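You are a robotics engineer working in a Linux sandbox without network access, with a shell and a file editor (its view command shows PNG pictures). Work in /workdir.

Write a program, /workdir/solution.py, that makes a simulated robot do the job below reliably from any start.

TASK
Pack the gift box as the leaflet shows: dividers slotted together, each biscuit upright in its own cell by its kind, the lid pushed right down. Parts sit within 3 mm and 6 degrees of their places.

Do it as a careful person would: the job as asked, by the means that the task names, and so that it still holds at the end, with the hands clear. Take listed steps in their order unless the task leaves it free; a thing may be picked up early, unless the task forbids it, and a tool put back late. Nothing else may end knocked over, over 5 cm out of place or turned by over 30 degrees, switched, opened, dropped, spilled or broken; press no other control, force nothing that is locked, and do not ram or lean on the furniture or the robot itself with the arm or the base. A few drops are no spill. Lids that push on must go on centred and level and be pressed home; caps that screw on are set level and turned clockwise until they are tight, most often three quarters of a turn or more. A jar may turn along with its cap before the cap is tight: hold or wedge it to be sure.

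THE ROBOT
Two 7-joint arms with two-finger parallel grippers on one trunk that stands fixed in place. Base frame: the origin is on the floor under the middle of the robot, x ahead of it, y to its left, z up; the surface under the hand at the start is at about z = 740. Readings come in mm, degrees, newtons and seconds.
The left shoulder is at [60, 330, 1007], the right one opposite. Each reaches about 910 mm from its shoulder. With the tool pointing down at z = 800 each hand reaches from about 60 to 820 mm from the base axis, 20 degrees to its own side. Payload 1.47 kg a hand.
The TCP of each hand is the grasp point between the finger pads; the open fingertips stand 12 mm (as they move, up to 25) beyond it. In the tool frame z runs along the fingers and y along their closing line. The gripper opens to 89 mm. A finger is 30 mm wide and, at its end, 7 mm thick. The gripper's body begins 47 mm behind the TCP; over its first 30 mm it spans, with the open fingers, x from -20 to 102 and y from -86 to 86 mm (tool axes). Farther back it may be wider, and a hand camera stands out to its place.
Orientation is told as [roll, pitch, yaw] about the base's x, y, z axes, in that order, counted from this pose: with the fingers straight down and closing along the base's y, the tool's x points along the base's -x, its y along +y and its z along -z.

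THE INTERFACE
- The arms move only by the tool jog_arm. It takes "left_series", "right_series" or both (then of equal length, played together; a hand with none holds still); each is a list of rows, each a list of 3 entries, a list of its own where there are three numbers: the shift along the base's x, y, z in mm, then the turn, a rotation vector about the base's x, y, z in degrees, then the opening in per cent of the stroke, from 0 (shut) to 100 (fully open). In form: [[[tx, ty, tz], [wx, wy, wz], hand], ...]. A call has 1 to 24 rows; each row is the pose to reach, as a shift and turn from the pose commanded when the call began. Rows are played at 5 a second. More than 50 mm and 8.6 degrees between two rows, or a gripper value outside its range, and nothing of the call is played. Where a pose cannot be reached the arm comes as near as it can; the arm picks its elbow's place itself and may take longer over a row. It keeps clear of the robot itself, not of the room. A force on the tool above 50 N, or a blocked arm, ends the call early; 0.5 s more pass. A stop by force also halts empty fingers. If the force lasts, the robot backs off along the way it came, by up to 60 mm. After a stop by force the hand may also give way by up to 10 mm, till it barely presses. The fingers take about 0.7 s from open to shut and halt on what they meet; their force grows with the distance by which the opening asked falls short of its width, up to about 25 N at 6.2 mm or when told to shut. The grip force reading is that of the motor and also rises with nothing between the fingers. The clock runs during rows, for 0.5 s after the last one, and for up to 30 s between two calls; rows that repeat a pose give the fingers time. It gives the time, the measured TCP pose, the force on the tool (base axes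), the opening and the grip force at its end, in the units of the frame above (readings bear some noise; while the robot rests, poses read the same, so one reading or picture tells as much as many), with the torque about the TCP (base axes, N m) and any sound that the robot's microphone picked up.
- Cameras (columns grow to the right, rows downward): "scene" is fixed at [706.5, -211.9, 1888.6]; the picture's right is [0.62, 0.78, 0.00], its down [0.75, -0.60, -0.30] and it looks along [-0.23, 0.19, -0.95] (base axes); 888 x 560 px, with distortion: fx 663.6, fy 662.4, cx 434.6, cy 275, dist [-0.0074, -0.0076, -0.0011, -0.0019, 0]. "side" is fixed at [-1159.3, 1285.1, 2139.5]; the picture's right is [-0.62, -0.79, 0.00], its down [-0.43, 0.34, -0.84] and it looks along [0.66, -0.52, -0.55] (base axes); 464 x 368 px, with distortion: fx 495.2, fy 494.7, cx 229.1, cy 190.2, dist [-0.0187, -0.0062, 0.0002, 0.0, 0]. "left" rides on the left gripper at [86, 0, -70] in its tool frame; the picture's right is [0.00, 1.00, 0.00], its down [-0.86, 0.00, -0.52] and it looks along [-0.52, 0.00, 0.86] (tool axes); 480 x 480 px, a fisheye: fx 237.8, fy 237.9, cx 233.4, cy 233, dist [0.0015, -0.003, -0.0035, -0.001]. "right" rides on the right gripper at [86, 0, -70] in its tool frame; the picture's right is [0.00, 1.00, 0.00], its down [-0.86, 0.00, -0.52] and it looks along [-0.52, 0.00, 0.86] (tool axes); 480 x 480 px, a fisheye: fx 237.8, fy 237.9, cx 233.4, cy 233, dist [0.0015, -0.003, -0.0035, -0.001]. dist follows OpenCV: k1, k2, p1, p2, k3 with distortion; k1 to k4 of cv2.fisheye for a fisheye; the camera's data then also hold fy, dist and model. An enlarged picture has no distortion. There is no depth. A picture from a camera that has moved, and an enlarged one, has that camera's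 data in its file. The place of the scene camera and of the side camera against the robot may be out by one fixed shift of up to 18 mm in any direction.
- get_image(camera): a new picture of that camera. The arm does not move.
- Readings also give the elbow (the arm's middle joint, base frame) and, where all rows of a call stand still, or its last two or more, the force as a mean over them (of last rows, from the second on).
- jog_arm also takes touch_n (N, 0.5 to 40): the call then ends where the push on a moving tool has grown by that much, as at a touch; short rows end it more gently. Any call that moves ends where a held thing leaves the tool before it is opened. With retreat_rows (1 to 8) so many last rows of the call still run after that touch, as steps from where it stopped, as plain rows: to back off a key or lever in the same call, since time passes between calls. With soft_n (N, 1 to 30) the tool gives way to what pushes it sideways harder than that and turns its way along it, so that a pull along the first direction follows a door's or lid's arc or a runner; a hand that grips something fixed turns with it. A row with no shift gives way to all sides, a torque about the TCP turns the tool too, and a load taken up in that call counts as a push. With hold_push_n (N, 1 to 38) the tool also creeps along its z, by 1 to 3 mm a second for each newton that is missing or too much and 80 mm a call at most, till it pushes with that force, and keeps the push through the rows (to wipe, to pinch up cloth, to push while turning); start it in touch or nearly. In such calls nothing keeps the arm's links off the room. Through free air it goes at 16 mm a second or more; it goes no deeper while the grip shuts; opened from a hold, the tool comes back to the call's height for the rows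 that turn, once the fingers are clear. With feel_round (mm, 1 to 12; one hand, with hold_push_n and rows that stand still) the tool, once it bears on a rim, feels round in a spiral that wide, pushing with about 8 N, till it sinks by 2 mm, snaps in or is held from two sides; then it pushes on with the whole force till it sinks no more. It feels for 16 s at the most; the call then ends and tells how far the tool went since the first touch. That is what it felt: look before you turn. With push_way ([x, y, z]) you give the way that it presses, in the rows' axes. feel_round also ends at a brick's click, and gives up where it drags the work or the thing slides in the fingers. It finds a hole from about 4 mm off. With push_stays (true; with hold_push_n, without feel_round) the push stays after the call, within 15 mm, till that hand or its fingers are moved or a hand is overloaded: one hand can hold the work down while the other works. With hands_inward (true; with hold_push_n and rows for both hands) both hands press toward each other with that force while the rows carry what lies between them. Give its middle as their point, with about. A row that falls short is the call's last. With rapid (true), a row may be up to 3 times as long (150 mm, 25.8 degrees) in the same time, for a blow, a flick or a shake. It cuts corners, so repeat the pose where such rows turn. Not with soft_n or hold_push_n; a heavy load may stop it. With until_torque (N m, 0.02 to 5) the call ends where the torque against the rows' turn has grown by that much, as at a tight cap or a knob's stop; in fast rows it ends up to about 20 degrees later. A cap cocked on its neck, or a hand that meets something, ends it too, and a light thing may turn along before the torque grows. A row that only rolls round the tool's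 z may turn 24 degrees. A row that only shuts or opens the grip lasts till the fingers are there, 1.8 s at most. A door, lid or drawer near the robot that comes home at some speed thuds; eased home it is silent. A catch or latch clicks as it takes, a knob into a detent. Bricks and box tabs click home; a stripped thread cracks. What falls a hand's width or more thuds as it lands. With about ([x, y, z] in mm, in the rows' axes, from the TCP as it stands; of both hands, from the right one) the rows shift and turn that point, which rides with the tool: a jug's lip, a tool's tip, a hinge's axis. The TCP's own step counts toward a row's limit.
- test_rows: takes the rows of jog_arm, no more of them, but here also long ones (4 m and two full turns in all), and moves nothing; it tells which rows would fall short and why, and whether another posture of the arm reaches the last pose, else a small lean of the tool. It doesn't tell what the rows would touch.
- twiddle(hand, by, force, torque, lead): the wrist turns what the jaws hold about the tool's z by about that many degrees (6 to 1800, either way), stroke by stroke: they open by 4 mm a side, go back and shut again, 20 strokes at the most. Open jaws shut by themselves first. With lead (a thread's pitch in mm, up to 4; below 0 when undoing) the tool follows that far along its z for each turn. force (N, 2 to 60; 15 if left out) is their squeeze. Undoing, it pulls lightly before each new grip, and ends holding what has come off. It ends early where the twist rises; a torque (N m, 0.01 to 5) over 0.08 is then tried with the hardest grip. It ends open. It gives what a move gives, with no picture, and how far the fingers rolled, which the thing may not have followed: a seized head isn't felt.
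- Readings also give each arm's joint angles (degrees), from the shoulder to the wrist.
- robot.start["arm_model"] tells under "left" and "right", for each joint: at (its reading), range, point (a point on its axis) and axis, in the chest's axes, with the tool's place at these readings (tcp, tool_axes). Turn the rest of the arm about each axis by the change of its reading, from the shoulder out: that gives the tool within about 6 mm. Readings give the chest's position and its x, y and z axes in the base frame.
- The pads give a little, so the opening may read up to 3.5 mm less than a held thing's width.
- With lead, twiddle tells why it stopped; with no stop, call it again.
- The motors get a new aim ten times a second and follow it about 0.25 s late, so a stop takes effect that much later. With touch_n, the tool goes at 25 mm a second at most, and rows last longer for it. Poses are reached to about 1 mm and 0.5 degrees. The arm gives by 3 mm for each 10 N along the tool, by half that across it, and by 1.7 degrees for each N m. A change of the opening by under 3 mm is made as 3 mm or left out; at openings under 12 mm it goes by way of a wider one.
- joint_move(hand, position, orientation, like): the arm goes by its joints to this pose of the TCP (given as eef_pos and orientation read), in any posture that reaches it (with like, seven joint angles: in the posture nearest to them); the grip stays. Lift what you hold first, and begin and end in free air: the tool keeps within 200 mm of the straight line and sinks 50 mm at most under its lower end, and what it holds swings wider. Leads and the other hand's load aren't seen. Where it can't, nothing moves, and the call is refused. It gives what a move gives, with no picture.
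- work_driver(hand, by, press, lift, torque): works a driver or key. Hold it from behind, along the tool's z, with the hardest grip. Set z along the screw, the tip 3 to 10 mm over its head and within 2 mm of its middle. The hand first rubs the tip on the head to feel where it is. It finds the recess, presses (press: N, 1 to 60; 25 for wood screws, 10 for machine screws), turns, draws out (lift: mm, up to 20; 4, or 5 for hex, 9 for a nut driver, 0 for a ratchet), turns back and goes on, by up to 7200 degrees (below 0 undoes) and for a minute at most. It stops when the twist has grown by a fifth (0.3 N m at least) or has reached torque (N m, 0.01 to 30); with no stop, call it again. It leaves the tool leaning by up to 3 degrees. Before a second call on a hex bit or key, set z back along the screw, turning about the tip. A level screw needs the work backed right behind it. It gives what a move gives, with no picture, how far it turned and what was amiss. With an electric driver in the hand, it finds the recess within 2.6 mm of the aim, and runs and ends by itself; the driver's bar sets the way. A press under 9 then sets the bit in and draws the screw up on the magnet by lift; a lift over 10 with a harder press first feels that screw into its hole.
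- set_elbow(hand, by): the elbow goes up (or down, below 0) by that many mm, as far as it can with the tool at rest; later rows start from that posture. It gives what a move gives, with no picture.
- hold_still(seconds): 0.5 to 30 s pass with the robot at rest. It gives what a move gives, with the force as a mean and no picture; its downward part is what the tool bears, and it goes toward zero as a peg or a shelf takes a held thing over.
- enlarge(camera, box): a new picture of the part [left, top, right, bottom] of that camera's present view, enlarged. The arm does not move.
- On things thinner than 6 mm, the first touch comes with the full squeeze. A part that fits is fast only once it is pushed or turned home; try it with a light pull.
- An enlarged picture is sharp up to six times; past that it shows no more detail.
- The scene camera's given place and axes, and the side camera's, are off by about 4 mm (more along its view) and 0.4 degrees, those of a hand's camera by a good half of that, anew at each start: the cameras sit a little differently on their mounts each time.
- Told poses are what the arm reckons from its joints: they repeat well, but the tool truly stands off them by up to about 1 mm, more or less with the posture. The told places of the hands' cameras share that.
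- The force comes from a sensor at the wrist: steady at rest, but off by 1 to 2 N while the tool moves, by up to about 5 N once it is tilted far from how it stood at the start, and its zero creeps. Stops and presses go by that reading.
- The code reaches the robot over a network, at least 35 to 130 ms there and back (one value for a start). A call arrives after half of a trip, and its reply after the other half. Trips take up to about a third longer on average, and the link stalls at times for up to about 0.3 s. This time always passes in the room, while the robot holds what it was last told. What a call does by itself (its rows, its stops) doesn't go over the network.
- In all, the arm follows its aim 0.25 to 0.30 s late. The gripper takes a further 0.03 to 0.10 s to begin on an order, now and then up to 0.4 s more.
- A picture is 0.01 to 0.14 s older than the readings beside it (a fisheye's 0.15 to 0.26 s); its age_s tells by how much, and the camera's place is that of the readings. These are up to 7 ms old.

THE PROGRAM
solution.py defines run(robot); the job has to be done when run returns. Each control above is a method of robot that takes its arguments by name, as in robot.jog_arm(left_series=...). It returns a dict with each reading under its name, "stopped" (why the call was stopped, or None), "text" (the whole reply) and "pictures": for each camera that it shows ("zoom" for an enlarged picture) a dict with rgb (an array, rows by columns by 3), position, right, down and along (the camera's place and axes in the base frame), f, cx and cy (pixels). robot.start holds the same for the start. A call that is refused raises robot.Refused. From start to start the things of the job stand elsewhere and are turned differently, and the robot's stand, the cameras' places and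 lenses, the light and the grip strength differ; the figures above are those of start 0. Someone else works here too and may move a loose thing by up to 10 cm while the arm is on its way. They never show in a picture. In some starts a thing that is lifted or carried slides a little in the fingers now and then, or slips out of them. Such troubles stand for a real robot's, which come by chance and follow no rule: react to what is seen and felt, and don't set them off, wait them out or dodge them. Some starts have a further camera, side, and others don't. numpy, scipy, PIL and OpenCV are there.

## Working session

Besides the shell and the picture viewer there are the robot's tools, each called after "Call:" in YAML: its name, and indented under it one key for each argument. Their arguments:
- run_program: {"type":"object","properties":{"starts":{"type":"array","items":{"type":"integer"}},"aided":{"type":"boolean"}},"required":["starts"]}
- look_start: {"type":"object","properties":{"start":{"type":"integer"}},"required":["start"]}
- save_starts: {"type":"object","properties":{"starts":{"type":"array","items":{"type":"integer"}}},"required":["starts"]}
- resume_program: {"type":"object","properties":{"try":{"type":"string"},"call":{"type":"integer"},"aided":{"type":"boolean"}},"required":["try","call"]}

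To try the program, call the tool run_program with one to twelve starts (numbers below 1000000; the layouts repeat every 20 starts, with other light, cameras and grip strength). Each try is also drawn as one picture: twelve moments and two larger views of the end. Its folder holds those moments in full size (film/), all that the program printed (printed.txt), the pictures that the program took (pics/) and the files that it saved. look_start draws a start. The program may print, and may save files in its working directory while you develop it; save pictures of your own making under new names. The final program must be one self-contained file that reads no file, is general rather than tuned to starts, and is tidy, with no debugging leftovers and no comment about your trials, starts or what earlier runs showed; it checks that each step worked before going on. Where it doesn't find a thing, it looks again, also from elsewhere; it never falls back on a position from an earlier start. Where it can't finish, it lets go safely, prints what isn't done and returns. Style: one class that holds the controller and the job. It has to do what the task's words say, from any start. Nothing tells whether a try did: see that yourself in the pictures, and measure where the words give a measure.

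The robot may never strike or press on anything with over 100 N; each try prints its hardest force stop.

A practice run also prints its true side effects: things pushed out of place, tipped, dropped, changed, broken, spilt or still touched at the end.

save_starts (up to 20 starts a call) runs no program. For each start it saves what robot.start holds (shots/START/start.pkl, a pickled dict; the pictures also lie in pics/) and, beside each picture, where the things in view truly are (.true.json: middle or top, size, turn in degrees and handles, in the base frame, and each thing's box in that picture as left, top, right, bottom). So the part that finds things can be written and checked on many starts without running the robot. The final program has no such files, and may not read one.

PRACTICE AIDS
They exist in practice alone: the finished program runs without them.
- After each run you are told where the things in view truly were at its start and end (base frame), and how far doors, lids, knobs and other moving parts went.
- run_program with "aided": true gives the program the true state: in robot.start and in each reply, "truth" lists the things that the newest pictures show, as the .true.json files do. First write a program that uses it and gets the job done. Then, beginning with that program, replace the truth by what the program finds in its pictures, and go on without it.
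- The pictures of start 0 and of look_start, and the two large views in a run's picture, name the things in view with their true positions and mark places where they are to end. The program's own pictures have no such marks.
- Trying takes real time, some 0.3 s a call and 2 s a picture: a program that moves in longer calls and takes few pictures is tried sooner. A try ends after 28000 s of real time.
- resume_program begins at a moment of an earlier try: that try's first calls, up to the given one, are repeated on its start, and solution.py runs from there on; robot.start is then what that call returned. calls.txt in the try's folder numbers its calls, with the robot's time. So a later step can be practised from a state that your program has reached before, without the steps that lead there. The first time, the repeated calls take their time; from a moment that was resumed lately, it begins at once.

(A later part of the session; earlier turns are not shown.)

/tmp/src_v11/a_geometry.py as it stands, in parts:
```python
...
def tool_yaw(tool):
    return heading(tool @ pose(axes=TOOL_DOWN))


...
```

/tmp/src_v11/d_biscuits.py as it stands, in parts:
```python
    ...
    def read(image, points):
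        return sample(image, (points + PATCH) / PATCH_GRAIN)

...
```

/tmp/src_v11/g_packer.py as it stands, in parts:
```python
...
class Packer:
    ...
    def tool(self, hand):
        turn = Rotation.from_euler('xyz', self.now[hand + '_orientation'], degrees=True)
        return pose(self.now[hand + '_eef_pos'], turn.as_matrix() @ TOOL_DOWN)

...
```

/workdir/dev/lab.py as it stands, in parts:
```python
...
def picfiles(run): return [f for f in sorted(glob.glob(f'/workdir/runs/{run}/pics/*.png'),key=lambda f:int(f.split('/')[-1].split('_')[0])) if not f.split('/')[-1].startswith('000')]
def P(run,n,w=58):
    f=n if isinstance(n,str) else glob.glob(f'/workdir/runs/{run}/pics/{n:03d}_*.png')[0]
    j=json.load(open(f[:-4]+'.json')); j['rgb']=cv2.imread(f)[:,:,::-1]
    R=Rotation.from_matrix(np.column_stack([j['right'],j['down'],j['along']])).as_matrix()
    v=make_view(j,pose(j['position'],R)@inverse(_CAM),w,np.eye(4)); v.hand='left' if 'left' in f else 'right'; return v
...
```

View /workdir/v/m.png

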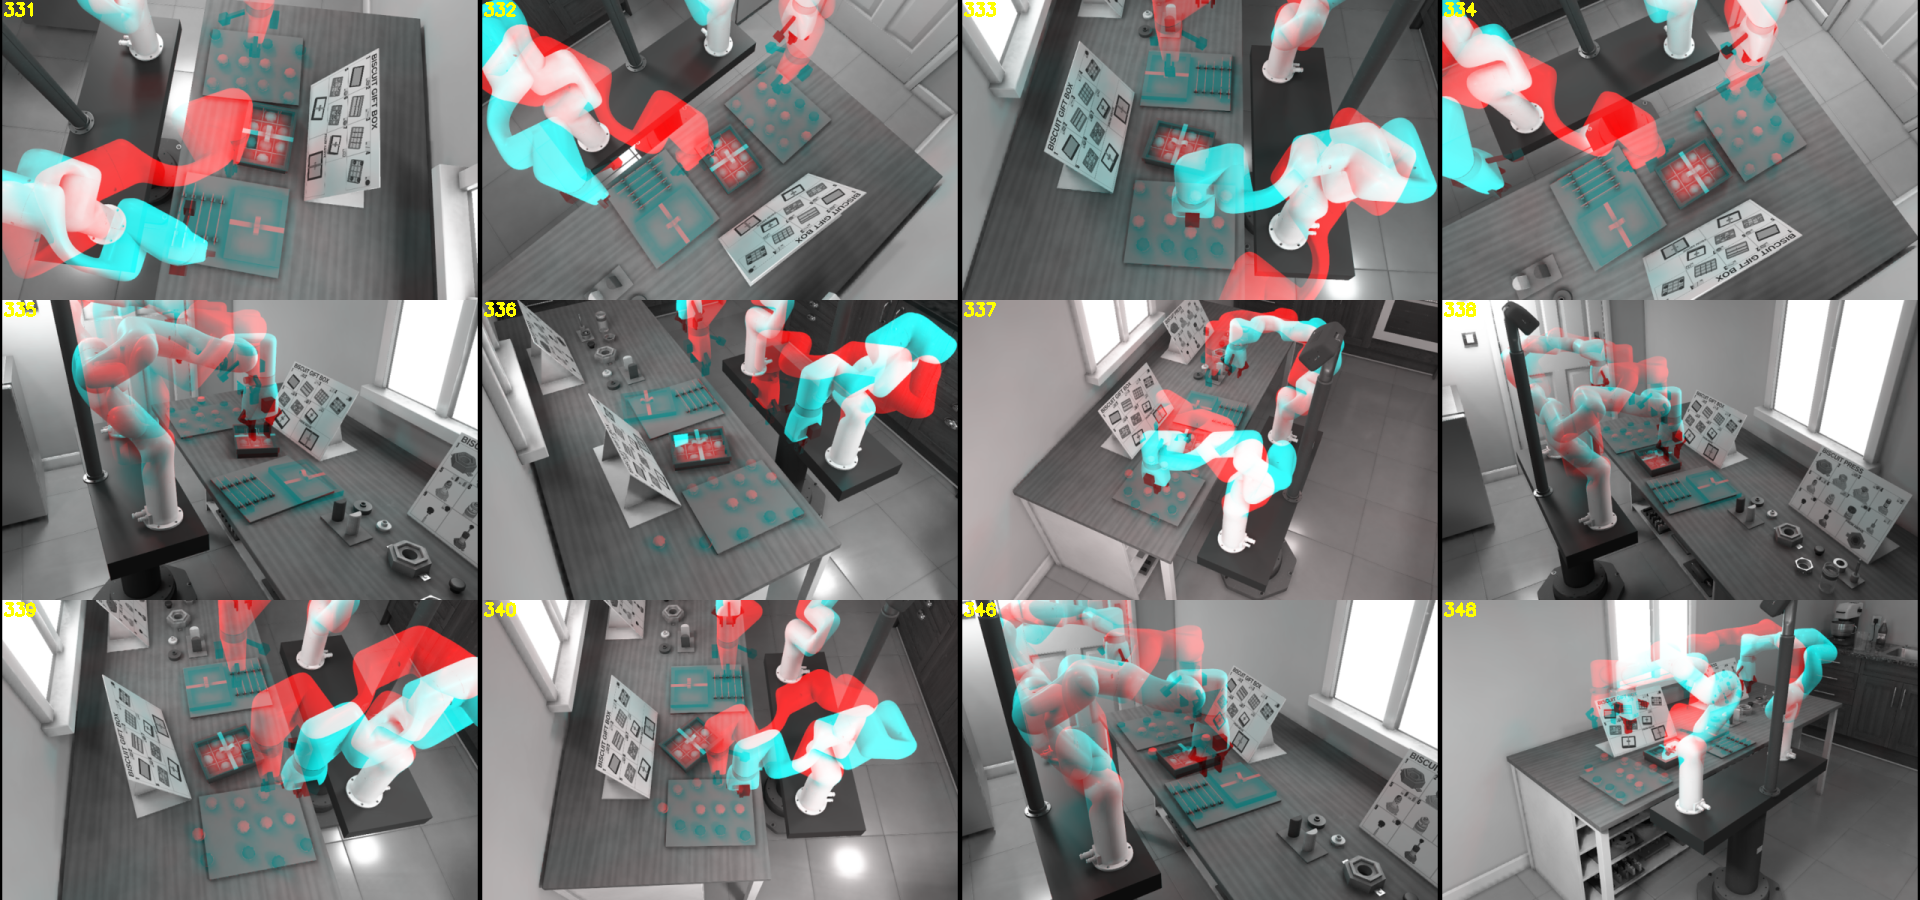

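View /workdir/runs/040_start346/film.png

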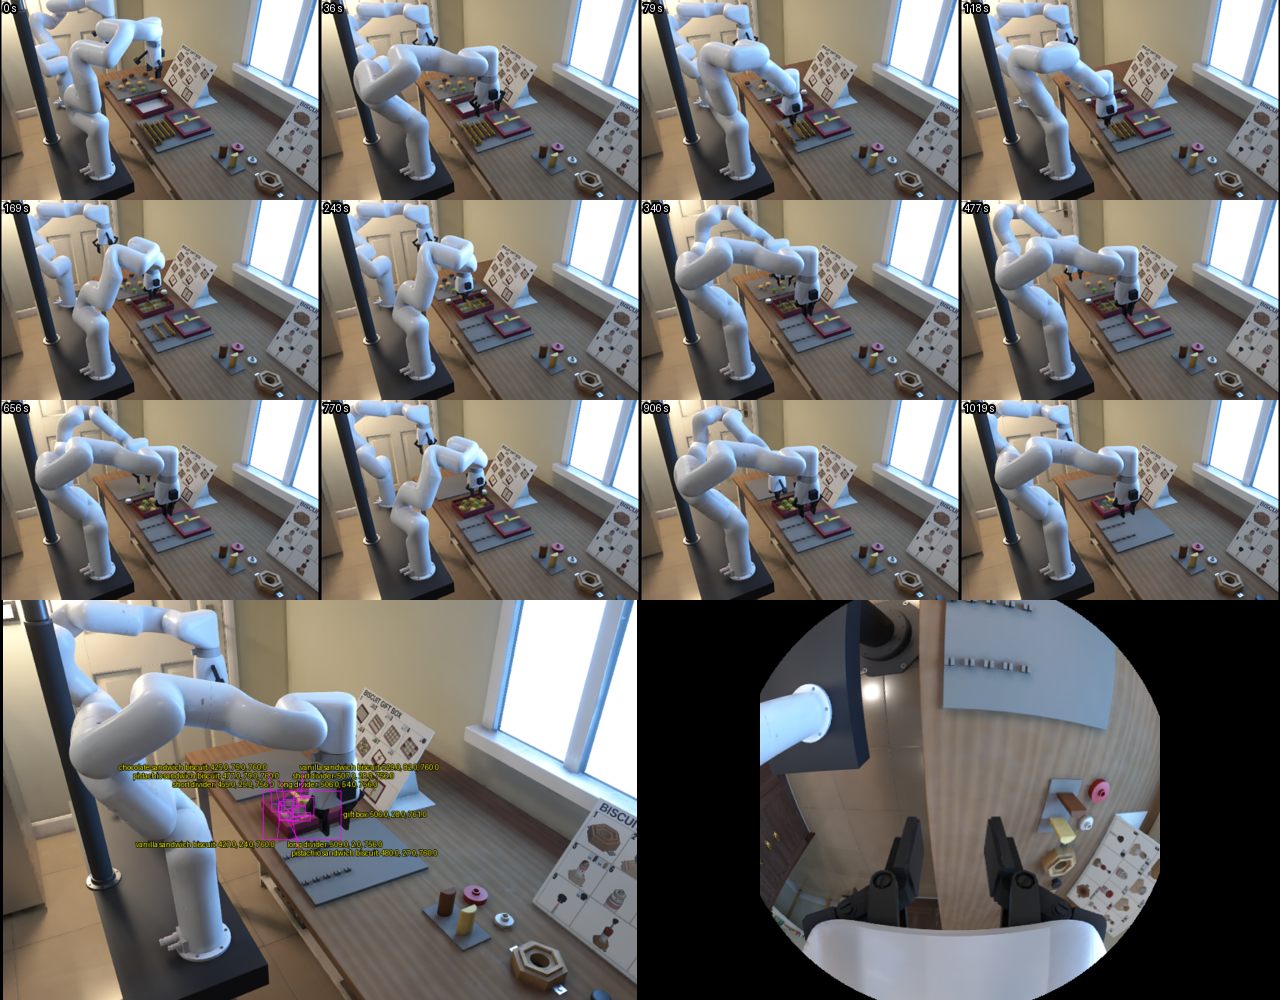

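Call:
run_program:
  starts: [341,342,343,344,345,347,349,350,352,355,366,369]

```text
start 341: the program ran to its end; ended at 925 s after 597 calls; force stops 0; side effects: none; picture: runs/041_start341/film.png
truly, at the start (base frame, mm): gift box middle [475.0, 105.0, 761.0], turned -92.0 degrees; long divider middle [237.0, -217.0, 762.0], turned -88.0 degrees; long divider middle [268.0, -216.0, 762.0], turned -88.0 degrees; short divider middle [299.0, -215.0, 762.0], turned -88.0 degrees; short divider middle [330.0, -214.0, 762.0], turned -88.0 degrees; short divider middle [361.0, -213.0, 762.0], turned -88.0 degrees; chocolate sandwich biscuit middle [254.0, 506.0, 766.0], turned -38.0 degrees; vanilla sandwich biscuit middle [255.0, 404.0, 766.0], turned 59.0 degrees; pistachio sandwich biscuit middle [288.0, 300.0, 766.0], turned 138.0 degrees; chocolate sandwich biscuit middle [354.0, 508.0, 766.0], turned 61.0 degrees; vanilla sandwich biscuit middle [327.0, 377.0, 766.0], turned 125.0 degrees; pistachio sandwich biscuit middle [364.0, 302.0, 766.0], turned -153.0 degrees; pistachio sandwich biscuit middle [440.0, 305.0, 766.0], turned -130.0 degrees; vanilla sandwich biscuit middle [437.0, 390.0, 766.0], turned -107.0 degrees; chocolate sandwich biscuit middle [457.0, 496.0, 766.0], turned -67.0 degrees; pistachio sandwich biscuit middle [537.0, 283.0, 766.0], turned 117.0 degrees
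truly, at the end (base frame, mm): gift box middle [478.0, 105.0, 761.0], turned -93.0 degrees; long divider middle [504.0, 104.0, 756.0], turned -93.0 degrees; long divider middle [452.0, 107.0, 756.0], turned -92.0 degrees; short divider middle [475.0, 53.0, 756.0], turned -3.0 degrees; short divider middle [480.0, 158.0, 756.0], turned -2.0 degrees; short divider middle [478.0, 106.0, 756.0], turned -2.0 degrees; chocolate sandwich biscuit middle [527.0, 26.0, 760.0], turned -60.0 degrees; vanilla sandwich biscuit middle [528.0, 77.0, 760.0], turned -21.0 degrees; pistachio sandwich biscuit middle [476.0, 79.0, 760.0], turned 144.0 degrees; chocolate sandwich biscuit middle [430.0, 186.0, 760.0], turned 9.0 degrees; vanilla sandwich biscuit middle [475.0, 28.0, 760.0], turned 103.0 degrees; pistachio sandwich biscuit middle [531.0, 129.0, 760.0], turned -67.0 degrees; pistachio sandwich biscuit middle [424.0, 82.0, 760.0], turned 132.0 degrees; vanilla sandwich biscuit middle [482.0, 184.0, 760.0], turned -120.0 degrees; chocolate sandwich biscuit middle [534.0, 181.0, 760.0], turned -89.0 degrees; pistachio sandwich biscuit middle [479.0, 132.0, 760.0], turned 109.0 degrees

start 342: the program ran to its end; ended at 801 s after 547 calls; force stops 0; side effects: none; picture: runs/041_start342/film.png
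truly, at the start (base frame, mm): gift box middle [475.0, 91.0, 761.0], turned 177.0 degrees; long divider middle [299.0, -234.0, 762.0], turned -86.0 degrees; long divider middle [330.0, -232.0, 762.0], turned -86.0 degrees; short divider middle [361.0, -230.0, 762.0], turned -86.0 degrees; short divider middle [392.0, -228.0, 762.0], turned -86.0 degrees; short divider middle [423.0, -226.0, 762.0], turned -86.0 degrees; chocolate sandwich biscuit middle [285.0, 474.0, 762.0], turned -82.0 degrees; vanilla sandwich biscuit middle [350.0, 385.0, 766.0], turned 112.0 degrees; pistachio sandwich biscuit middle [323.0, 249.0, 766.0], turned -153.0 degrees; chocolate sandwich biscuit middle [407.0, 477.0, 766.0], turned -62.0 degrees; vanilla sandwich biscuit middle [426.0, 384.0, 766.0], turned -179.0 degrees; pistachio sandwich biscuit middle [427.0, 256.0, 766.0], turned 151.0 degrees; pistachio sandwich biscuit middle [501.0, 298.0, 766.0], turned -133.0 degrees; vanilla sandwich biscuit middle [502.0, 383.0, 766.0], turned -110.0 degrees; chocolate sandwich biscuit middle [503.0, 468.0, 766.0], turned -87.0 degrees; pistachio sandwich biscuit middle [609.0, 328.0, 766.0], turned -90.0 degrees
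truly, at the end (base frame, mm): gift box middle [477.0, 91.0, 761.0], turned 178.0 degrees; long divider middle [478.0, 117.0, 756.0], turned -2.0 degrees; long divider middle [476.0, 66.0, 756.0], turned -2.0 degrees; short divider middle [426.0, 93.0, 756.0], turned -93.0 degrees; short divider middle [478.0, 91.0, 756.0], turned -92.0 degrees; short divider middle [529.0, 90.0, 756.0], turned -92.0 degrees; chocolate sandwich biscuit middle [557.0, 140.0, 760.0], turned -70.0 degrees; vanilla sandwich biscuit middle [449.0, 41.0, 760.0], turned 90.0 degrees; pistachio sandwich biscuit middle [451.0, 93.0, 760.0], turned -144.0 degrees; chocolate sandwich biscuit middle [402.0, 147.0, 760.0], turned -80.0 degrees; vanilla sandwich biscuit middle [556.0, 89.0, 760.0], turned -106.0 degrees; pistachio sandwich biscuit middle [501.0, 39.0, 760.0], turned 162.0 degrees; pistachio sandwich biscuit middle [454.0, 145.0, 760.0], turned -121.0 degrees; vanilla sandwich biscuit middle [399.0, 95.0, 760.0], turned 162.0 degrees; chocolate sandwich biscuit middle [396.0, 43.0, 760.0], turned -133.0 degrees; pistachio sandwich biscuit middle [504.0, 91.0, 760.0], turned -122.0 degrees

start 343: the program ran to its end; ended at 894 s after 594 calls; force stops 0; side effects: none; picture: runs/041_start343/film.png
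truly, at the start (base frame, mm): gift box middle [484.0, -52.0, 761.0], turned -3.0 degrees; long divider middle [252.0, -340.0, 762.0], turned -91.0 degrees; long divider middle [283.0, -341.0, 762.0], turned -91.0 degrees; short divider middle [314.0, -341.0, 762.0], turned -91.0 degrees; short divider middle [345.0, -342.0, 762.0], turned -91.0 degrees; short divider middle [376.0, -342.0, 762.0], turned -91.0 degrees; chocolate sandwich biscuit middle [286.0, 309.0, 766.0], turned 88.0 degrees; vanilla sandwich biscuit middle [261.0, 248.0, 766.0], turned -81.0 degrees; pistachio sandwich biscuit middle [256.0, 94.0, 766.0], turned -38.0 degrees; chocolate sandwich biscuit middle [381.0, 307.0, 766.0], turned 149.0 degrees; vanilla sandwich biscuit middle [361.0, 237.0, 766.0], turned 177.0 degrees; pistachio sandwich biscuit middle [356.0, 136.0, 766.0], turned -157.0 degrees; pistachio sandwich biscuit middle [432.0, 133.0, 766.0], turned -134.0 degrees; vanilla sandwich biscuit middle [435.0, 218.0, 766.0], turned -111.0 degrees; chocolate sandwich biscuit middle [486.0, 350.0, 766.0], turned 73.0 degrees; pistachio sandwich biscuit middle [525.0, 121.0, 766.0], turned -132.0 degrees
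truly, at the end (base frame, mm): gift box middle [484.0, -54.0, 761.0], turned -3.0 degrees; long divider middle [483.0, -80.0, 756.0], turned 177.0 degrees; long divider middle [486.0, -28.0, 756.0], turned -3.0 degrees; short divider middle [433.0, -51.0, 756.0], turned -94.0 degrees; short divider middle [536.0, -57.0, 756.0], turned -93.0 degrees; short divider middle [485.0, -54.0, 756.0], turned -94.0 degrees; chocolate sandwich biscuit middle [564.0, -6.0, 760.0], turned 82.0 degrees; vanilla sandwich biscuit middle [455.0, -104.0, 760.0], turned -50.0 degrees; pistachio sandwich biscuit middle [510.0, -55.0, 760.0], turned -74.0 degrees; chocolate sandwich biscuit middle [558.0, -111.0, 760.0], turned 144.0 degrees; vanilla sandwich biscuit middle [512.0, -3.0, 760.0], turned -162.0 degrees; pistachio sandwich biscuit middle [458.0, -52.0, 760.0], turned -134.0 degrees; pistachio sandwich biscuit middle [506.0, -107.0, 760.0], turned -100.0 degrees; vanilla sandwich biscuit middle [406.0, -49.0, 760.0], turned 174.0 degrees; chocolate sandwich biscuit middle [408.0, 3.0, 760.0], turned 75.0 degrees; pistachio sandwich biscuit middle [461.0, -1.0, 760.0], turned -114.0 degrees

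start 344: the program ran to its end; ended at 798 s after 552 calls; force stops 0; side effects: none; picture: runs/041_start344/film.png
truly, at the start (base frame, mm): gift box middle [452.0, 55.0, 761.0], turned -101.0 degrees; long divider middle [305.0, -240.0, 762.0], turned -90.0 degrees; long divider middle [336.0, -240.0, 762.0], turned -90.0 degrees; short divider middle [367.0, -240.0, 762.0], turned -90.0 degrees; short divider middle [398.0, -240.0, 762.0], turned -90.0 degrees; short divider middle [429.0, -240.0, 762.0], turned -90.0 degrees; chocolate sandwich biscuit middle [296.0, 421.0, 766.0], turned 87.0 degrees; vanilla sandwich biscuit middle [346.0, 333.0, 766.0], turned 74.0 degrees; pistachio sandwich biscuit middle [304.0, 207.0, 766.0], turned 28.0 degrees; chocolate sandwich biscuit middle [405.0, 443.0, 766.0], turned -36.0 degrees; vanilla sandwich biscuit middle [413.0, 340.0, 766.0], turned -179.0 degrees; pistachio sandwich biscuit middle [421.0, 274.0, 766.0], turned -12.0 degrees; pistachio sandwich biscuit middle [487.0, 253.0, 766.0], turned -133.0 degrees; vanilla sandwich biscuit middle [489.0, 338.0, 766.0], turned -110.0 degrees; chocolate sandwich biscuit middle [488.0, 466.0, 766.0], turned 34.0 degrees; pistachio sandwich biscuit middle [589.0, 264.0, 766.0], turned 101.0 degrees
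truly, at the end (base frame, mm): gift box middle [453.0, 54.0, 761.0], turned -100.0 degrees; long divider middle [478.0, 50.0, 756.0], turned -100.0 degrees; long divider middle [427.0, 59.0, 756.0], turned -100.0 degrees; short divider middle [462.0, 105.0, 756.0], turned -10.0 degrees; short divider middle [453.0, 54.0, 756.0], turned -10.0 degrees; short divider middle [443.0, 3.0, 756.0], turned -10.0 degrees; chocolate sandwich biscuit middle [490.0, -32.0, 760.0], turned 38.0 degrees; vanilla sandwich biscuit middle [406.0, 89.0, 760.0], turned 157.0 degrees; pistachio sandwich biscuit middle [448.0, 28.0, 760.0], turned 46.0 degrees; chocolate sandwich biscuit middle [518.0, 121.0, 760.0], turned -65.0 degrees; vanilla sandwich biscuit middle [439.0, -21.0, 760.0], turned 123.0 degrees; pistachio sandwich biscuit middle [508.0, 70.0, 760.0], turned 71.0 degrees; pistachio sandwich biscuit middle [397.0, 38.0, 760.0], turned -85.0 degrees; vanilla sandwich biscuit middle [467.0, 132.0, 760.0], turned -117.0 degrees; chocolate sandwich biscuit middle [388.0, -13.0, 760.0], turned 7.0 degrees; pistachio sandwich biscuit middle [458.0, 79.0, 760.0], turned 96.0 degrees

start 345: the program ran to its end; ended at 1153 s after 490 calls; force stops 0; side effects: none; picture: runs/041_start345/film.png
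truly, at the start (base frame, mm): gift box middle [512.0, 45.0, 761.0], turned -81.0 degrees; long divider middle [290.0, -265.0, 762.0], turned -86.0 degrees; long divider middle [320.0, -263.0, 762.0], turned -86.0 degrees; short divider middle [351.0, -261.0, 762.0], turned -86.0 degrees; short divider middle [382.0, -259.0, 762.0], turned -86.0 degrees; short divider middle [413.0, -257.0, 762.0], turned -86.0 degrees; chocolate sandwich biscuit middle [356.0, 442.0, 766.0], turned -129.0 degrees; vanilla sandwich biscuit middle [332.0, 372.0, 766.0], turned -113.0 degrees; pistachio sandwich biscuit middle [338.0, 254.0, 766.0], turned -15.0 degrees; chocolate sandwich biscuit middle [427.0, 425.0, 766.0], turned 159.0 degrees; vanilla sandwich biscuit middle [427.0, 340.0, 766.0], turned -178.0 degrees; pistachio sandwich biscuit middle [427.0, 255.0, 766.0], turned -155.0 degrees; pistachio sandwich biscuit middle [503.0, 255.0, 766.0], turned -132.0 degrees; vanilla sandwich biscuit middle [503.0, 340.0, 766.0], turned -109.0 degrees; chocolate sandwich biscuit middle [535.0, 455.0, 766.0], turned 13.0 degrees; pistachio sandwich biscuit middle [570.0, 204.0, 766.0], turned 1.0 degrees
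truly, at the end (base frame, mm): gift box middle [513.0, 46.0, 761.0], turned -80.0 degrees; long divider middle [539.0, 50.0, 756.0], turned -80.0 degrees; long divider middle [488.0, 42.0, 756.0], turned -80.0 degrees; short divider middle [504.0, 97.0, 756.0], turned 10.0 degrees; short divider middle [514.0, 46.0, 756.0], turned 9.0 degrees; short divider middle [415.0, -257.0, 762.0], turned -86.0 degrees; chocolate sandwich biscuit middle [356.0, 442.0, 766.0], turned -129.0 degrees; vanilla sandwich biscuit middle [332.0, 372.0, 766.0], turned -113.0 degrees; pistachio sandwich biscuit middle [338.0, 254.0, 766.0], turned -15.0 degrees; chocolate sandwich biscuit middle [427.0, 425.0, 766.0], turned 159.0 degrees; vanilla sandwich biscuit middle [427.0, 340.0, 766.0], turned -178.0 degrees; pistachio sandwich biscuit middle [427.0, 255.0, 766.0], turned -155.0 degrees; pistachio sandwich biscuit middle [503.0, 255.0, 766.0], turned -132.0 degrees; vanilla sandwich biscuit middle [503.0, 340.0, 766.0], turned -109.0 degrees; chocolate sandwich biscuit middle [535.0, 455.0, 766.0], turned 13.0 degrees; pistachio sandwich biscuit middle [570.0, 204.0, 766.0], turned 1.0 degrees
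Not done: dividers, biscuits, lid (a divider does not go in).

start 347: the program ran to its end; ended at 780 s after 533 calls; force stops 0; side effects: none; picture: runs/041_start347/film.png
truly, at the start (base frame, mm): gift box middle [506.0, 16.0, 761.0], turned -157.0 degrees; long divider middle [307.0, -261.0, 762.0], turned -91.0 degrees; long divider middle [338.0, -261.0, 762.0], turned -91.0 degrees; short divider middle [369.0, -261.0, 762.0], turned -91.0 degrees; short divider middle [400.0, -262.0, 762.0], turned -91.0 degrees; short divider middle [431.0, -262.0, 762.0], turned -91.0 degrees; chocolate sandwich biscuit middle [303.0, 386.0, 766.0], turned -114.0 degrees; vanilla sandwich biscuit middle [347.0, 301.0, 766.0], turned 32.0 degrees; pistachio sandwich biscuit middle [351.0, 205.0, 766.0], turned 136.0 degrees; chocolate sandwich biscuit middle [437.0, 406.0, 766.0], turned -126.0 degrees; vanilla sandwich biscuit middle [427.0, 290.0, 766.0], turned -178.0 degrees; pistachio sandwich biscuit middle [427.0, 205.0, 766.0], turned -155.0 degrees; pistachio sandwich biscuit middle [503.0, 205.0, 766.0], turned -132.0 degrees; vanilla sandwich biscuit middle [503.0, 290.0, 766.0], turned -109.0 degrees; chocolate sandwich biscuit middle [503.0, 375.0, 766.0], turned -86.0 degrees; pistachio sandwich biscuit middle [609.0, 191.0, 766.0], turned -56.0 degrees
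truly, at the end (base frame, mm): gift box middle [507.0, 14.0, 761.0], turned -157.0 degrees; long divider middle [517.0, -10.0, 756.0], turned -157.0 degrees; long divider middle [497.0, 38.0, 756.0], turned -157.0 degrees; short divider middle [460.0, -6.0, 756.0], turned -67.0 degrees; short divider middle [507.0, 14.0, 756.0], turned -67.0 degrees; short divider middle [555.0, 35.0, 756.0], turned -67.0 degrees; chocolate sandwich biscuit middle [455.0, -64.0, 760.0], turned 158.0 degrees; vanilla sandwich biscuit middle [510.0, 72.0, 760.0], turned 70.0 degrees; pistachio sandwich biscuit middle [530.0, 24.0, 760.0], turned 91.0 degrees; chocolate sandwich biscuit middle [599.0, -3.0, 760.0], turned 161.0 degrees; vanilla sandwich biscuit middle [435.0, -16.0, 760.0], turned 130.0 degrees; pistachio sandwich biscuit middle [551.0, -23.0, 760.0], turned -120.0 degrees; pistachio sandwich biscuit middle [462.0, 53.0, 760.0], turned -100.0 degrees; vanilla sandwich biscuit middle [577.0, 45.0, 760.0], turned -171.0 degrees; chocolate sandwich biscuit middle [558.0, 92.0, 760.0], turned -77.0 degrees; pistachio sandwich biscuit middle [482.0, 4.0, 760.0], turned -110.0 degrees

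start 349: the program ran to its end; ended at 894 s after 590 calls; force stops 0; side effects: none; picture: runs/041_start349/film.png
truly, at the start (base frame, mm): gift box middle [572.0, 84.0, 761.0], turned -92.0 degrees; long divider middle [405.0, -190.0, 762.0], turned -90.0 degrees; long divider middle [436.0, -190.0, 762.0], turned -90.0 degrees; short divider middle [467.0, -190.0, 762.0], turned -90.0 degrees; short divider middle [498.0, -190.0, 762.0], turned -90.0 degrees; short divider middle [529.0, -190.0, 762.0], turned -90.0 degrees; chocolate sandwich biscuit middle [431.0, 482.0, 766.0], turned 100.0 degrees; vanilla sandwich biscuit middle [444.0, 395.0, 766.0], turned 111.0 degrees; pistachio sandwich biscuit middle [442.0, 243.0, 762.0], turned 8.0 degrees; chocolate sandwich biscuit middle [524.0, 477.0, 766.0], turned 157.0 degrees; vanilla sandwich biscuit middle [520.0, 392.0, 766.0], turned 180.0 degrees; pistachio sandwich biscuit middle [517.0, 307.0, 766.0], turned -157.0 degrees; pistachio sandwich biscuit middle [592.0, 277.0, 766.0], turned -73.0 degrees; vanilla sandwich biscuit middle [596.0, 389.0, 766.0], turned -111.0 degrees; chocolate sandwich biscuit middle [594.0, 515.0, 766.0], turned 158.0 degrees; pistachio sandwich biscuit middle [671.0, 253.0, 766.0], turned 70.0 degrees
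truly, at the end (base frame, mm): gift box middle [573.0, 84.0, 761.0], turned -92.0 degrees; long divider middle [599.0, 83.0, 756.0], turned -92.0 degrees; long divider middle [547.0, 85.0, 756.0], turned -92.0 degrees; short divider middle [574.0, 84.0, 756.0], turned -2.0 degrees; short divider middle [574.0, 136.0, 756.0], turned -2.0 degrees; short divider middle [571.0, 32.0, 756.0], turned -2.0 degrees; chocolate sandwich biscuit middle [627.0, 161.0, 760.0], turned 69.0 degrees; vanilla sandwich biscuit middle [575.0, 163.0, 760.0], turned 74.0 degrees; pistachio sandwich biscuit middle [572.0, 58.0, 760.0], turned 62.0 degrees; chocolate sandwich biscuit middle [523.0, 164.0, 760.0], turned 128.0 degrees; vanilla sandwich biscuit middle [572.0, 7.0, 760.0], turned 132.0 degrees; pistachio sandwich biscuit middle [519.0, 59.0, 760.0], turned 107.0 degrees; pistachio sandwich biscuit middle [627.0, 108.0, 760.0], turned 12.0 degrees; vanilla sandwich biscuit middle [522.0, 111.0, 760.0], turned -35.0 degrees; chocolate sandwich biscuit middle [624.0, 4.0, 760.0], turned 102.0 degrees; pistachio sandwich biscuit middle [574.0, 110.0, 760.0], turned 72.0 degrees

start 350: the program ran to its end; ended at 916 s after 610 calls; force stops 0; side effects: none; picture: runs/041_start350/film.png
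truly, at the start (base frame, mm): gift box middle [581.0, -1.0, 761.0], turned -91.0 degrees; long divider middle [400.0, -296.0, 762.0], turned -90.0 degrees; long divider middle [431.0, -296.0, 762.0], turned -90.0 degrees; short divider middle [462.0, -296.0, 762.0], turned -90.0 degrees; short divider middle [493.0, -296.0, 762.0], turned -90.0 degrees; short divider middle [524.0, -297.0, 762.0], turned -90.0 degrees; chocolate sandwich biscuit middle [451.0, 375.0, 766.0], turned 90.0 degrees; vanilla sandwich biscuit middle [451.0, 290.0, 766.0], turned 113.0 degrees; pistachio sandwich biscuit middle [429.0, 169.0, 766.0], turned -143.0 degrees; chocolate sandwich biscuit middle [537.0, 365.0, 766.0], turned 177.0 degrees; vanilla sandwich biscuit middle [530.0, 270.0, 766.0], turned -110.0 degrees; pistachio sandwich biscuit middle [525.0, 160.0, 766.0], turned 137.0 degrees; pistachio sandwich biscuit middle [597.0, 159.0, 766.0], turned 8.0 degrees; vanilla sandwich biscuit middle [603.0, 290.0, 766.0], turned -109.0 degrees; chocolate sandwich biscuit middle [597.0, 422.0, 766.0], turned 2.0 degrees; pistachio sandwich biscuit middle [705.0, 136.0, 761.0], turned 101.0 degrees
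truly, at the end (base frame, mm): gift box middle [583.0, -2.0, 761.0], turned -91.0 degrees; long divider middle [609.0, -2.0, 756.0], turned -91.0 degrees; long divider middle [557.0, -1.0, 756.0], turned -91.0 degrees; short divider middle [582.0, -1.0, 756.0], turned -1.0 degrees; short divider middle [584.0, 50.0, 756.0], turned -1.0 degrees; short divider middle [582.0, -54.0, 756.0], turned -1.0 degrees; chocolate sandwich biscuit middle [532.0, 77.0, 760.0], turned 73.0 degrees; vanilla sandwich biscuit middle [531.0, 26.0, 760.0], turned -165.0 degrees; pistachio sandwich biscuit middle [530.0, -26.0, 760.0], turned 145.0 degrees; chocolate sandwich biscuit middle [637.0, 75.0, 760.0], turned 161.0 degrees; vanilla sandwich biscuit middle [584.0, 77.0, 760.0], turned -92.0 degrees; pistachio sandwich biscuit middle [635.0, 23.0, 760.0], turned 84.0 degrees; pistachio sandwich biscuit middle [583.0, 24.0, 760.0], turned 21.0 degrees; vanilla sandwich biscuit middle [580.0, -80.0, 760.0], turned -106.0 degrees; chocolate sandwich biscuit middle [529.0, -79.0, 760.0], turned -59.0 degrees; pistachio sandwich biscuit middle [582.0, -27.0, 760.0], turned 125.0 degrees

start 352: the program ran to its end; ended at 872 s after 584 calls; force stops 0; side effects: none; picture: runs/041_start352/film.png
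truly, at the start (base frame, mm): gift box middle [485.0, 6.0, 761.0], turned -7.0 degrees; long divider middle [290.0, -289.0, 762.0], turned -93.0 degrees; long divider middle [321.0, -290.0, 762.0], turned -93.0 degrees; short divider middle [352.0, -292.0, 762.0], turned -93.0 degrees; short divider middle [383.0, -294.0, 762.0], turned -93.0 degrees; short divider middle [414.0, -295.0, 762.0], turned -93.0 degrees; chocolate sandwich biscuit middle [281.0, 377.0, 761.0], turned 100.0 degrees; vanilla sandwich biscuit middle [348.0, 314.0, 766.0], turned 83.0 degrees; pistachio sandwich biscuit middle [337.0, 179.0, 766.0], turned -44.0 degrees; chocolate sandwich biscuit middle [421.0, 381.0, 766.0], turned 111.0 degrees; vanilla sandwich biscuit middle [427.0, 290.0, 766.0], turned -178.0 degrees; pistachio sandwich biscuit middle [430.0, 164.0, 766.0], turned -80.0 degrees; pistachio sandwich biscuit middle [503.0, 205.0, 766.0], turned -132.0 degrees; vanilla sandwich biscuit middle [503.0, 290.0, 766.0], turned -109.0 degrees; chocolate sandwich biscuit middle [503.0, 375.0, 766.0], turned -86.0 degrees; pistachio sandwich biscuit middle [579.0, 205.0, 766.0], turned -63.0 degrees
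truly, at the end (base frame, mm): gift box middle [485.0, 4.0, 761.0], turned -7.0 degrees; long divider middle [488.0, 30.0, 756.0], turned -7.0 degrees; long divider middle [482.0, -22.0, 756.0], turned -7.0 degrees; short divider middle [536.0, -2.0, 756.0], turned -96.0 degrees; short divider middle [434.0, 10.0, 756.0], turned -97.0 degrees; short divider middle [486.0, 4.0, 756.0], turned -97.0 degrees; chocolate sandwich biscuit middle [568.0, 46.0, 760.0], turned 99.0 degrees; vanilla sandwich biscuit middle [453.0, -45.0, 760.0], turned 73.0 degrees; pistachio sandwich biscuit middle [511.0, 1.0, 760.0], turned -22.0 degrees; chocolate sandwich biscuit middle [414.0, 64.0, 760.0], turned 41.0 degrees; vanilla sandwich biscuit middle [562.0, -6.0, 760.0], turned -82.0 degrees; pistachio sandwich biscuit middle [465.0, 59.0, 760.0], turned -67.0 degrees; pistachio sandwich biscuit middle [505.0, -50.0, 760.0], turned -100.0 degrees; vanilla sandwich biscuit middle [408.0, 14.0, 760.0], turned 159.0 degrees; chocolate sandwich biscuit middle [401.0, -38.0, 760.0], turned -136.0 degrees; pistachio sandwich biscuit middle [459.0, 7.0, 760.0], turned -59.0 degrees

start 355: the program ran to its end; ended at 829 s after 560 calls; force stops 0; side effects: none; picture: runs/041_start355/film.png
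truly, at the start (base frame, mm): gift box middle [537.0, -21.0, 761.0], turned -110.0 degrees; long divider middle [290.0, -335.0, 762.0], turned -85.0 degrees; long divider middle [321.0, -332.0, 762.0], turned -85.0 degrees; short divider middle [352.0, -329.0, 762.0], turned -85.0 degrees; short divider middle [383.0, -327.0, 762.0], turned -85.0 degrees; short divider middle [414.0, -324.0, 762.0], turned -85.0 degrees; chocolate sandwich biscuit middle [304.0, 401.0, 766.0], turned -111.0 degrees; vanilla sandwich biscuit middle [319.0, 255.0, 766.0], turned -26.0 degrees; pistachio sandwich biscuit middle [298.0, 137.0, 761.0], turned -19.0 degrees; chocolate sandwich biscuit middle [413.0, 373.0, 766.0], turned 157.0 degrees; vanilla sandwich biscuit middle [410.0, 288.0, 766.0], turned -180.0 degrees; pistachio sandwich biscuit middle [381.0, 164.0, 766.0], turned -50.0 degrees; pistachio sandwich biscuit middle [467.0, 195.0, 766.0], turned -113.0 degrees; vanilla sandwich biscuit middle [486.0, 286.0, 766.0], turned -111.0 degrees; chocolate sandwich biscuit middle [488.0, 484.0, 756.0], turned -165.0 degrees; pistachio sandwich biscuit middle [588.0, 179.0, 766.0], turned 40.0 degrees
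truly, at the end (base frame, mm): gift box middle [538.0, -21.0, 761.0], turned -110.0 degrees; long divider middle [562.0, -30.0, 756.0], turned -110.0 degrees; long divider middle [513.0, -12.0, 756.0], turned -110.0 degrees; short divider middle [520.0, -70.0, 756.0], turned -20.0 degrees; short divider middle [555.0, 28.0, 756.0], turned -20.0 degrees; short divider middle [538.0, -21.0, 756.0], turned -20.0 degrees; chocolate sandwich biscuit middle [462.0, -77.0, 760.0], turned -159.0 degrees; vanilla sandwich biscuit middle [577.0, -63.0, 760.0], turned 63.0 degrees; pistachio sandwich biscuit middle [529.0, -45.0, 760.0], turned 12.0 degrees; chocolate sandwich biscuit middle [515.0, 71.0, 760.0], turned 125.0 degrees; vanilla sandwich biscuit middle [511.0, -94.0, 760.0], turned 160.0 degrees; pistachio sandwich biscuit middle [595.0, -15.0, 760.0], turned 52.0 degrees; pistachio sandwich biscuit middle [479.0, -28.0, 760.0], turned -25.0 degrees; vanilla sandwich biscuit middle [565.0, 53.0, 760.0], turned -129.0 degrees; chocolate sandwich biscuit middle [559.0, -112.0, 760.0], turned 124.0 degrees; pistachio sandwich biscuit middle [547.0, 4.0, 760.0], turned 26.0 degrees

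start 366: the program ran to its end; ended at 936 s after 624 calls; force stops 0; side effects: none; picture: runs/041_start366/film.png
truly, at the start (base frame, mm): gift box middle [503.0, 29.0, 761.0], turned -178.0 degrees; long divider middle [353.0, -212.0, 762.0], turned -92.0 degrees; long divider middle [384.0, -213.0, 762.0], turned -92.0 degrees; short divider middle [415.0, -214.0, 762.0], turned -92.0 degrees; short divider middle [446.0, -215.0, 762.0], turned -92.0 degrees; short divider middle [477.0, -216.0, 762.0], turned -92.0 degrees; chocolate sandwich biscuit middle [349.0, 418.0, 766.0], turned -82.0 degrees; vanilla sandwich biscuit middle [417.0, 322.0, 766.0], turned 85.0 degrees; pistachio sandwich biscuit middle [392.0, 140.0, 756.0], turned -139.0 degrees; chocolate sandwich biscuit middle [474.0, 406.0, 766.0], turned -76.0 degrees; vanilla sandwich biscuit middle [477.0, 340.0, 766.0], turned -178.0 degrees; pistachio sandwich biscuit middle [476.0, 239.0, 766.0], turned -117.0 degrees; pistachio sandwich biscuit middle [543.0, 232.0, 766.0], turned -99.0 degrees; vanilla sandwich biscuit middle [556.0, 314.0, 766.0], turned 48.0 degrees; chocolate sandwich biscuit middle [547.0, 451.0, 766.0], turned -173.0 degrees; pistachio sandwich biscuit middle [647.0, 138.0, 756.0], turned 68.0 degrees
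truly, at the end (base frame, mm): gift box middle [506.0, 28.0, 761.0], turned -178.0 degrees; long divider middle [508.0, 2.0, 756.0], turned 2.0 degrees; long divider middle [506.0, 54.0, 756.0], turned 2.0 degrees; short divider middle [507.0, 29.0, 756.0], turned -89.0 degrees; short divider middle [558.0, 30.0, 756.0], turned -88.0 degrees; short divider middle [455.0, 27.0, 756.0], turned -89.0 degrees; chocolate sandwich biscuit middle [585.0, -21.0, 760.0], turned -106.0 degrees; vanilla sandwich biscuit middle [584.0, 32.0, 760.0], turned 38.0 degrees; pistachio sandwich biscuit middle [532.0, 27.0, 760.0], turned 45.0 degrees; chocolate sandwich biscuit middle [583.0, 83.0, 760.0], turned -83.0 degrees; vanilla sandwich biscuit middle [429.0, 25.0, 760.0], turned 94.0 degrees; pistachio sandwich biscuit middle [533.0, -23.0, 760.0], turned -14.0 degrees; pistachio sandwich biscuit middle [479.0, 78.0, 760.0], turned -89.0 degrees; vanilla sandwich biscuit middle [531.0, 80.0, 760.0], turned 44.0 degrees; chocolate sandwich biscuit middle [426.0, 77.0, 760.0], turned 163.0 degrees; pistachio sandwich biscuit middle [481.0, 27.0, 760.0], turned -42.0 degrees

start 369: the program ran to its end; ended at 838 s after 564 calls; force stops 0; side effects: none; picture: runs/041_start369/film.png
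truly, at the start (base frame, mm): gift box middle [572.0, 84.0, 761.0], turned -92.0 degrees; long divider middle [405.0, -190.0, 762.0], turned -90.0 degrees; long divider middle [436.0, -190.0, 762.0], turned -90.0 degrees; short divider middle [467.0, -190.0, 762.0], turned -90.0 degrees; short divider middle [498.0, -190.0, 762.0], turned -90.0 degrees; short divider middle [529.0, -190.0, 762.0], turned -90.0 degrees; chocolate sandwich biscuit middle [431.0, 482.0, 766.0], turned 100.0 degrees; vanilla sandwich biscuit middle [445.0, 395.0, 766.0], turned 111.0 degrees; pistachio sandwich biscuit middle [442.0, 243.0, 762.0], turned 8.0 degrees; chocolate sandwich biscuit middle [524.0, 476.0, 766.0], turned 157.0 degrees; vanilla sandwich biscuit middle [520.0, 392.0, 766.0], turned 180.0 degrees; pistachio sandwich biscuit middle [517.0, 307.0, 766.0], turned -157.0 degrees; pistachio sandwich biscuit middle [592.0, 276.0, 766.0], turned -73.0 degrees; vanilla sandwich biscuit middle [596.0, 388.0, 766.0], turned -111.0 degrees; chocolate sandwich biscuit middle [595.0, 515.0, 766.0], turned 158.0 degrees; pistachio sandwich biscuit middle [671.0, 253.0, 766.0], turned 70.0 degrees
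truly, at the end (base frame, mm): gift box middle [574.0, 85.0, 761.0], turned -91.0 degrees; long divider middle [600.0, 85.0, 756.0], turned -91.0 degrees; long divider middle [548.0, 86.0, 756.0], turned -91.0 degrees; short divider middle [574.0, 86.0, 756.0], turned -1.0 degrees; short divider middle [576.0, 137.0, 756.0], turned -1.0 degrees; short divider middle [572.0, 33.0, 756.0], turned -1.0 degrees; chocolate sandwich biscuit middle [521.0, 9.0, 760.0], turned 64.0 degrees; vanilla sandwich biscuit middle [576.0, 162.0, 760.0], turned 75.0 degrees; pistachio sandwich biscuit middle [573.0, 59.0, 760.0], turned 60.0 degrees; chocolate sandwich biscuit middle [524.0, 163.0, 760.0], turned 130.0 degrees; vanilla sandwich biscuit middle [572.0, 7.0, 760.0], turned 131.0 degrees; pistachio sandwich biscuit middle [521.0, 61.0, 760.0], turned 107.0 degrees; pistachio sandwich biscuit middle [627.0, 109.0, 760.0], turned 11.0 degrees; vanilla sandwich biscuit middle [522.0, 113.0, 760.0], turned -34.0 degrees; chocolate sandwich biscuit middle [624.0, 6.0, 760.0], turned 102.0 degrees; pistachio sandwich biscuit middle [575.0, 111.0, 760.0], turned 72.0 degrees
```

```bash
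cd /workdir; cat src/e_dividers.py; python3 - <<'E'
import sys; exec(open('/workdir/dev/lab.py').read())
run='041_start345'
calls=open(f'runs/{run}/calls.txt').read().split('\n')
fs=picfiles(run)
for f in fs[35:95]:
    v=P(run,f,20); n=int(f.split('/')[-1].split('_')[0])
    print(n,v.hand,v.tool[:3,3].round(0),round(tool_yaw(v.tool)),end=' | ')
print(len(fs))
E
```

```text
# ---------------------------------------------------------------- loose dividers

def yellowness(colour):
    return ramp(colour[..., 2], -0.04, -0.2) * ramp(colour[..., 1], -0.3, 0)


def seek_dividers(view, length, height=TRAY + DIVIDER_HEIGHT / 2):
    """Yellow strips as long as a divider: the frame at the middle of each, how well it suits and how broad it is."""
    grain = 2
    points, colour, seen = plan(view, height, view.eye, 360, grain)
    yellow, cells = np.float32(yellowness(colour) * seen), length / grain
    candidates = []
    for yaw in np.arange(0, 180, 1.5):
        turn = cv2.getRotationMatrix2D((len(yellow) // 2,) * 2, yaw, 1)
        turned, places = (cv2.warpAffine(np.float32(image), turn, yellow.shape) for image in (yellow, points))
        pieces, spots, broad = (cv2.blur(turned, size) for size in ((11, 1), (5, 3), (int(cells) | 1, 13)))
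        line = np.sort([np.roll(pieces, round(share * cells), 1) for share in np.linspace(-0.41, 0.41, 8)], 0)[:2].mean(0)
        beyond = np.maximum(*(np.roll(spots, side * round(0.53 * cells + 3), 1) for side in (1, -1)))
        score = line + 0.2 * broad - 0.5 * beyond
        for peak in zip(*np.nonzero((score > 0.55) & (score == cv2.dilate(score, np.ones((9, 31)))))):
            candidates.append(SimpleNamespace(place=places[peak], frame=level(*places[peak], yaw),
                                              score=score[peak], breadth=broad[peak]))
    strips = []
    for strip in sorted(candidates, key=lambda strip: -strip.score):
        if not any(lies_along(strip.frame, other.frame, 14) for other in strips):
            strips.append(strip)
    return strips


def lies_along(frame, other, distance):
    """Whether one strip lies on the line of another."""
    return within(other, (80, distance), frame[:3, 3]) and abs(frame[:3, 0] @ other[:3, 0]) > np.cos(np.radians(20))


def fit_divider(views, length, frame):
    """Searches for a divider round a frame; returns the best frame and its score."""
    def moved(tries):
        turns = Rotation.from_matrix(frame[:3, :3]) * Rotation.from_euler('xyz', tries[..., 3:], degrees=True)
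        return apply(frame, tries[..., :3]), turns.as_matrix()

    def step(view, image, points, outward):
        inner, outer = (sample(image, project(view, points + outward * k)) for k in (-1, 1))
        return np.mean(np.tanh((outer[..., 1] - inner[..., 1]) / 0.2) * inner[..., 2] * outer[..., 2], 1)

    def score(tries):
        middle, axes = moved(tries)
        middle, along, normal, up = (part[:, None] for part in (middle, *axes.transpose(2, 0, 1)))
        line = middle + np.linspace(-0.47, 0.47, 14)[:, None] * length * along
        across = middle + np.array([[-8], [0], [8]]) * up
        total = 0
        for view, image in zip(views, images):
            out = unit(np.cross(along, view.eye - middle))
            corner = sum(np.sign(np.sum(out * way, -1, keepdims=True)) * way * size / 2
                         for way, size in ((normal, DIVIDER_THICKNESS), (up, DIVIDER_HEIGHT)))
            face = sample(image, project(view, np.hstack([line + up * 7, line - up * 7])))
            total = total + 0.3 * np.mean(face[..., 0] * face[..., 2], 1)
            for side in (1, -1):
                total += 0.25 * step(view, image, line + side * corner, side * 1.5 * out)
                total += 0.1 * step(view, image, across + side * along * length / 2, side * 2.5 * along)
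        return total / len(views)

    images = [np.float32(np.dstack([yellowness(colour), colour[..., 2].clip(-0.5, 0), view.free]))
              for view in views for colour in [colours(view.rgb)]]
    best, worth = search(score, np.zeros(6), np.diag([9, 6, 6, 20, 4, 3]), 14)
    return pose(*moved(best)), worth


def slot_depth(views, length, frame):
    """How plainly a divider's slots show where they belong in this frame."""
    spots, side = ((-52, 0, 52), 1) if length == LONG else ((-26, 26), -1)
    points = apply(frame, [[[(x + beside, 0, side * z) for z in (5, 7, 9, 11)] for x in spots] for beside in (0, -6, 6)])
    steps = []
    for view in views:
        slot, *beside = colours(sample(view.rgb, project(view, points))) * CONTRAST
        steps.append(np.linalg.norm(slot - beside, axis=-1).min(0).mean(-1))
    return np.max(steps, 0).min()


def shows_whole(views, length, frame):
    """Whether each sixth of a divider's length shows: by its edges or, if it has fallen, by its yellow face."""
    traces = [trace(view, plate(length), frame, 2) for view in views]
    fitting = [t.points[np.abs(misfit(t, v.camera, frame)) < 1.2] for t, v in zip(traces, views)]
    fitting, seen = (np.histogram(np.vstack(points)[:, 0], 6, (-length / 2, length / 2))[0]
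                     for points in (fitting, [t.seen for t in traces]))
    face = apply(frame, list(product(np.linspace(-0.47, 0.47, 24) * length, [0], (-7, 0, 7))))
    yellow = np.mean([yellowness(colours(sample(view.rgb, project(view, face)))) for view in views], 0)
    return np.all((fitting >= 0.17 * seen + 2) | (yellow.reshape(6, -1).mean(1) > 0.75) & (abs(frame[2, 2]) < 0.9))


def settle_divider(views, length, frame):
    return fit_shape(views, plate(length), frame, (5, 5, 5, 20, 3, 3), (5, 3, 2))


def size_up_divider(views, length, rough):
    """A divider's frame from close views, however it lies, with z toward its top edge. None if it isn't there."""
    fits = [fit_divider(views, length, rough @ twist(about_x=roll)) for roll in range(0, 180, 45)]
    for frame, _ in sorted(fits, key=lambda fit: -fit[1]):
        frame = settle_divider(views, length, frame)
        if frame is not None and shows_whole(views, length, frame):
            frame = max(frame, frame @ twist(about_x=180), key=lambda frame: slot_depth(views, length, frame))
            if slot_depth(views, length, frame) > 0.4:
                return frame
    return None


def crowding(views, tool, width, opening):
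    """The share of the fingers' room, beside a divider this wide, that looks yellow or magenta in all views."""
    aside = np.outer((1, -1), np.arange(width / 2 + 2.5, opening / 2 + 10, 1.5)).ravel()
    points = apply(tool, list(product(range(-17, 18, 5), aside, fingertip(opening) - np.arange(0, 22, 4))))
    taken = 1
    for view in views:
        pixels = project(view, points)
        colour = colours(sample(view.rgb, pixels))
        taken = np.minimum(taken, yellowness(colour) + ramp(colour[:, 2], 0.25, 0.5) + 1 - sample(view.free, pixels))
    return taken.mean()
147 right [ 492. -313.  865.] -87 | 149 right [ 342. -323.  864.] -87 | 151 right [ 417. -318.  865.] -87 | 167 right [524.  -9. 931.] -80 | 169 right [ 420. -356. 1061.] -90 | 172 right [ 540. -416. 1061.] -90 | 174 right [ 480.  -66. 1060.] -90 | 178 right [ 496. -311.  865.] -86 | 180 right [ 346. -322.  865.] -85 | 182 right [ 421. -316.  865.] -85 | 197 right [524.  -8. 931.] -80 | 200 right [ 421. -357. 1061.] -90 | 202 right [ 540. -416. 1060.] -90 | 206 right [ 480.  -66. 1061.] -90 | 208 right [ 300. -461. 1061.] -110 | 211 right [ 373. -194. 1061.] -60 | 216 left [ 469.  326. 1060.] 90 | 220 right [ 497. -313.  865.] -86 | 223 right [ 346. -324.  864.] -86 | 225 right [ 421. -318.  865.] -85 | 240 right [524.  -9. 931.] -81 | 242 right [ 420. -357. 1061.] -90 | 244 right [ 541. -416. 1060.] -90 | 248 right [ 480.  -66. 1061.] -90 | 250 right [ 300. -461. 1061.] -110 | 253 right [ 373. -195. 1061.] -60 | 258 left [ 468.  326. 1060.] 90 | 261 right [ 432. -353.  865.] -176 | 263 right [ 420. -203.  864.] -175 | 265 right [ 427. -278.  865.] -176 | 267 right [459.  38. 931.] -170 | 270 right [ 420. -357. 1062.] -90 | 272 right [ 540. -416. 1060.] -90 | 274 right [ 480.  -67. 1061.] -90 | 276 right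 [ 301. -461. 1061.] -110 | 279 right [ 374. -194. 1061.] -60 | 282 left [ 469.  326. 1060.] 90 | 285 right [ 460. -345.  865.] 178 | 287 right [ 464. -196.  866.] 179 | 289 right [ 462. -271.  864.] 179 | 291 right [460.  37. 931.] -171 | 294 right [ 421. -357. 1061.] -90 | 296 right [ 540. -416. 1061.] -90 | 298 right [ 481.  -65. 1061.] -90 | 300 right [ 300. -462. 1062.] -110 | 304 right [ 373. -194. 1061.] -60 | 308 left [ 469.  327. 1061.] 90 | 310 left [ 662.  405. 1060.] 60 | 312 left [723. 537. 863.] -171 | 315 left [671. 648. 864.] -171 | 317 left [696. 593. 864.] -171 | 320 right [524.  -8. 931.] -80 | 322 right [ 420. -357. 1061.] -90 | 324 right [ 540. -416. 1060.] -90 | 326 right [ 481.  -66. 1061.] -90 | 329 right [ 301. -462. 1060.] -110 | 332 right [ 373. -195. 1061.] -60 | 336 left [ 469.  326. 1060.] 90 | 338 left [ 662.  405. 1059.] 60 | 342 left [535. 617. 863.] 152 | 177
```

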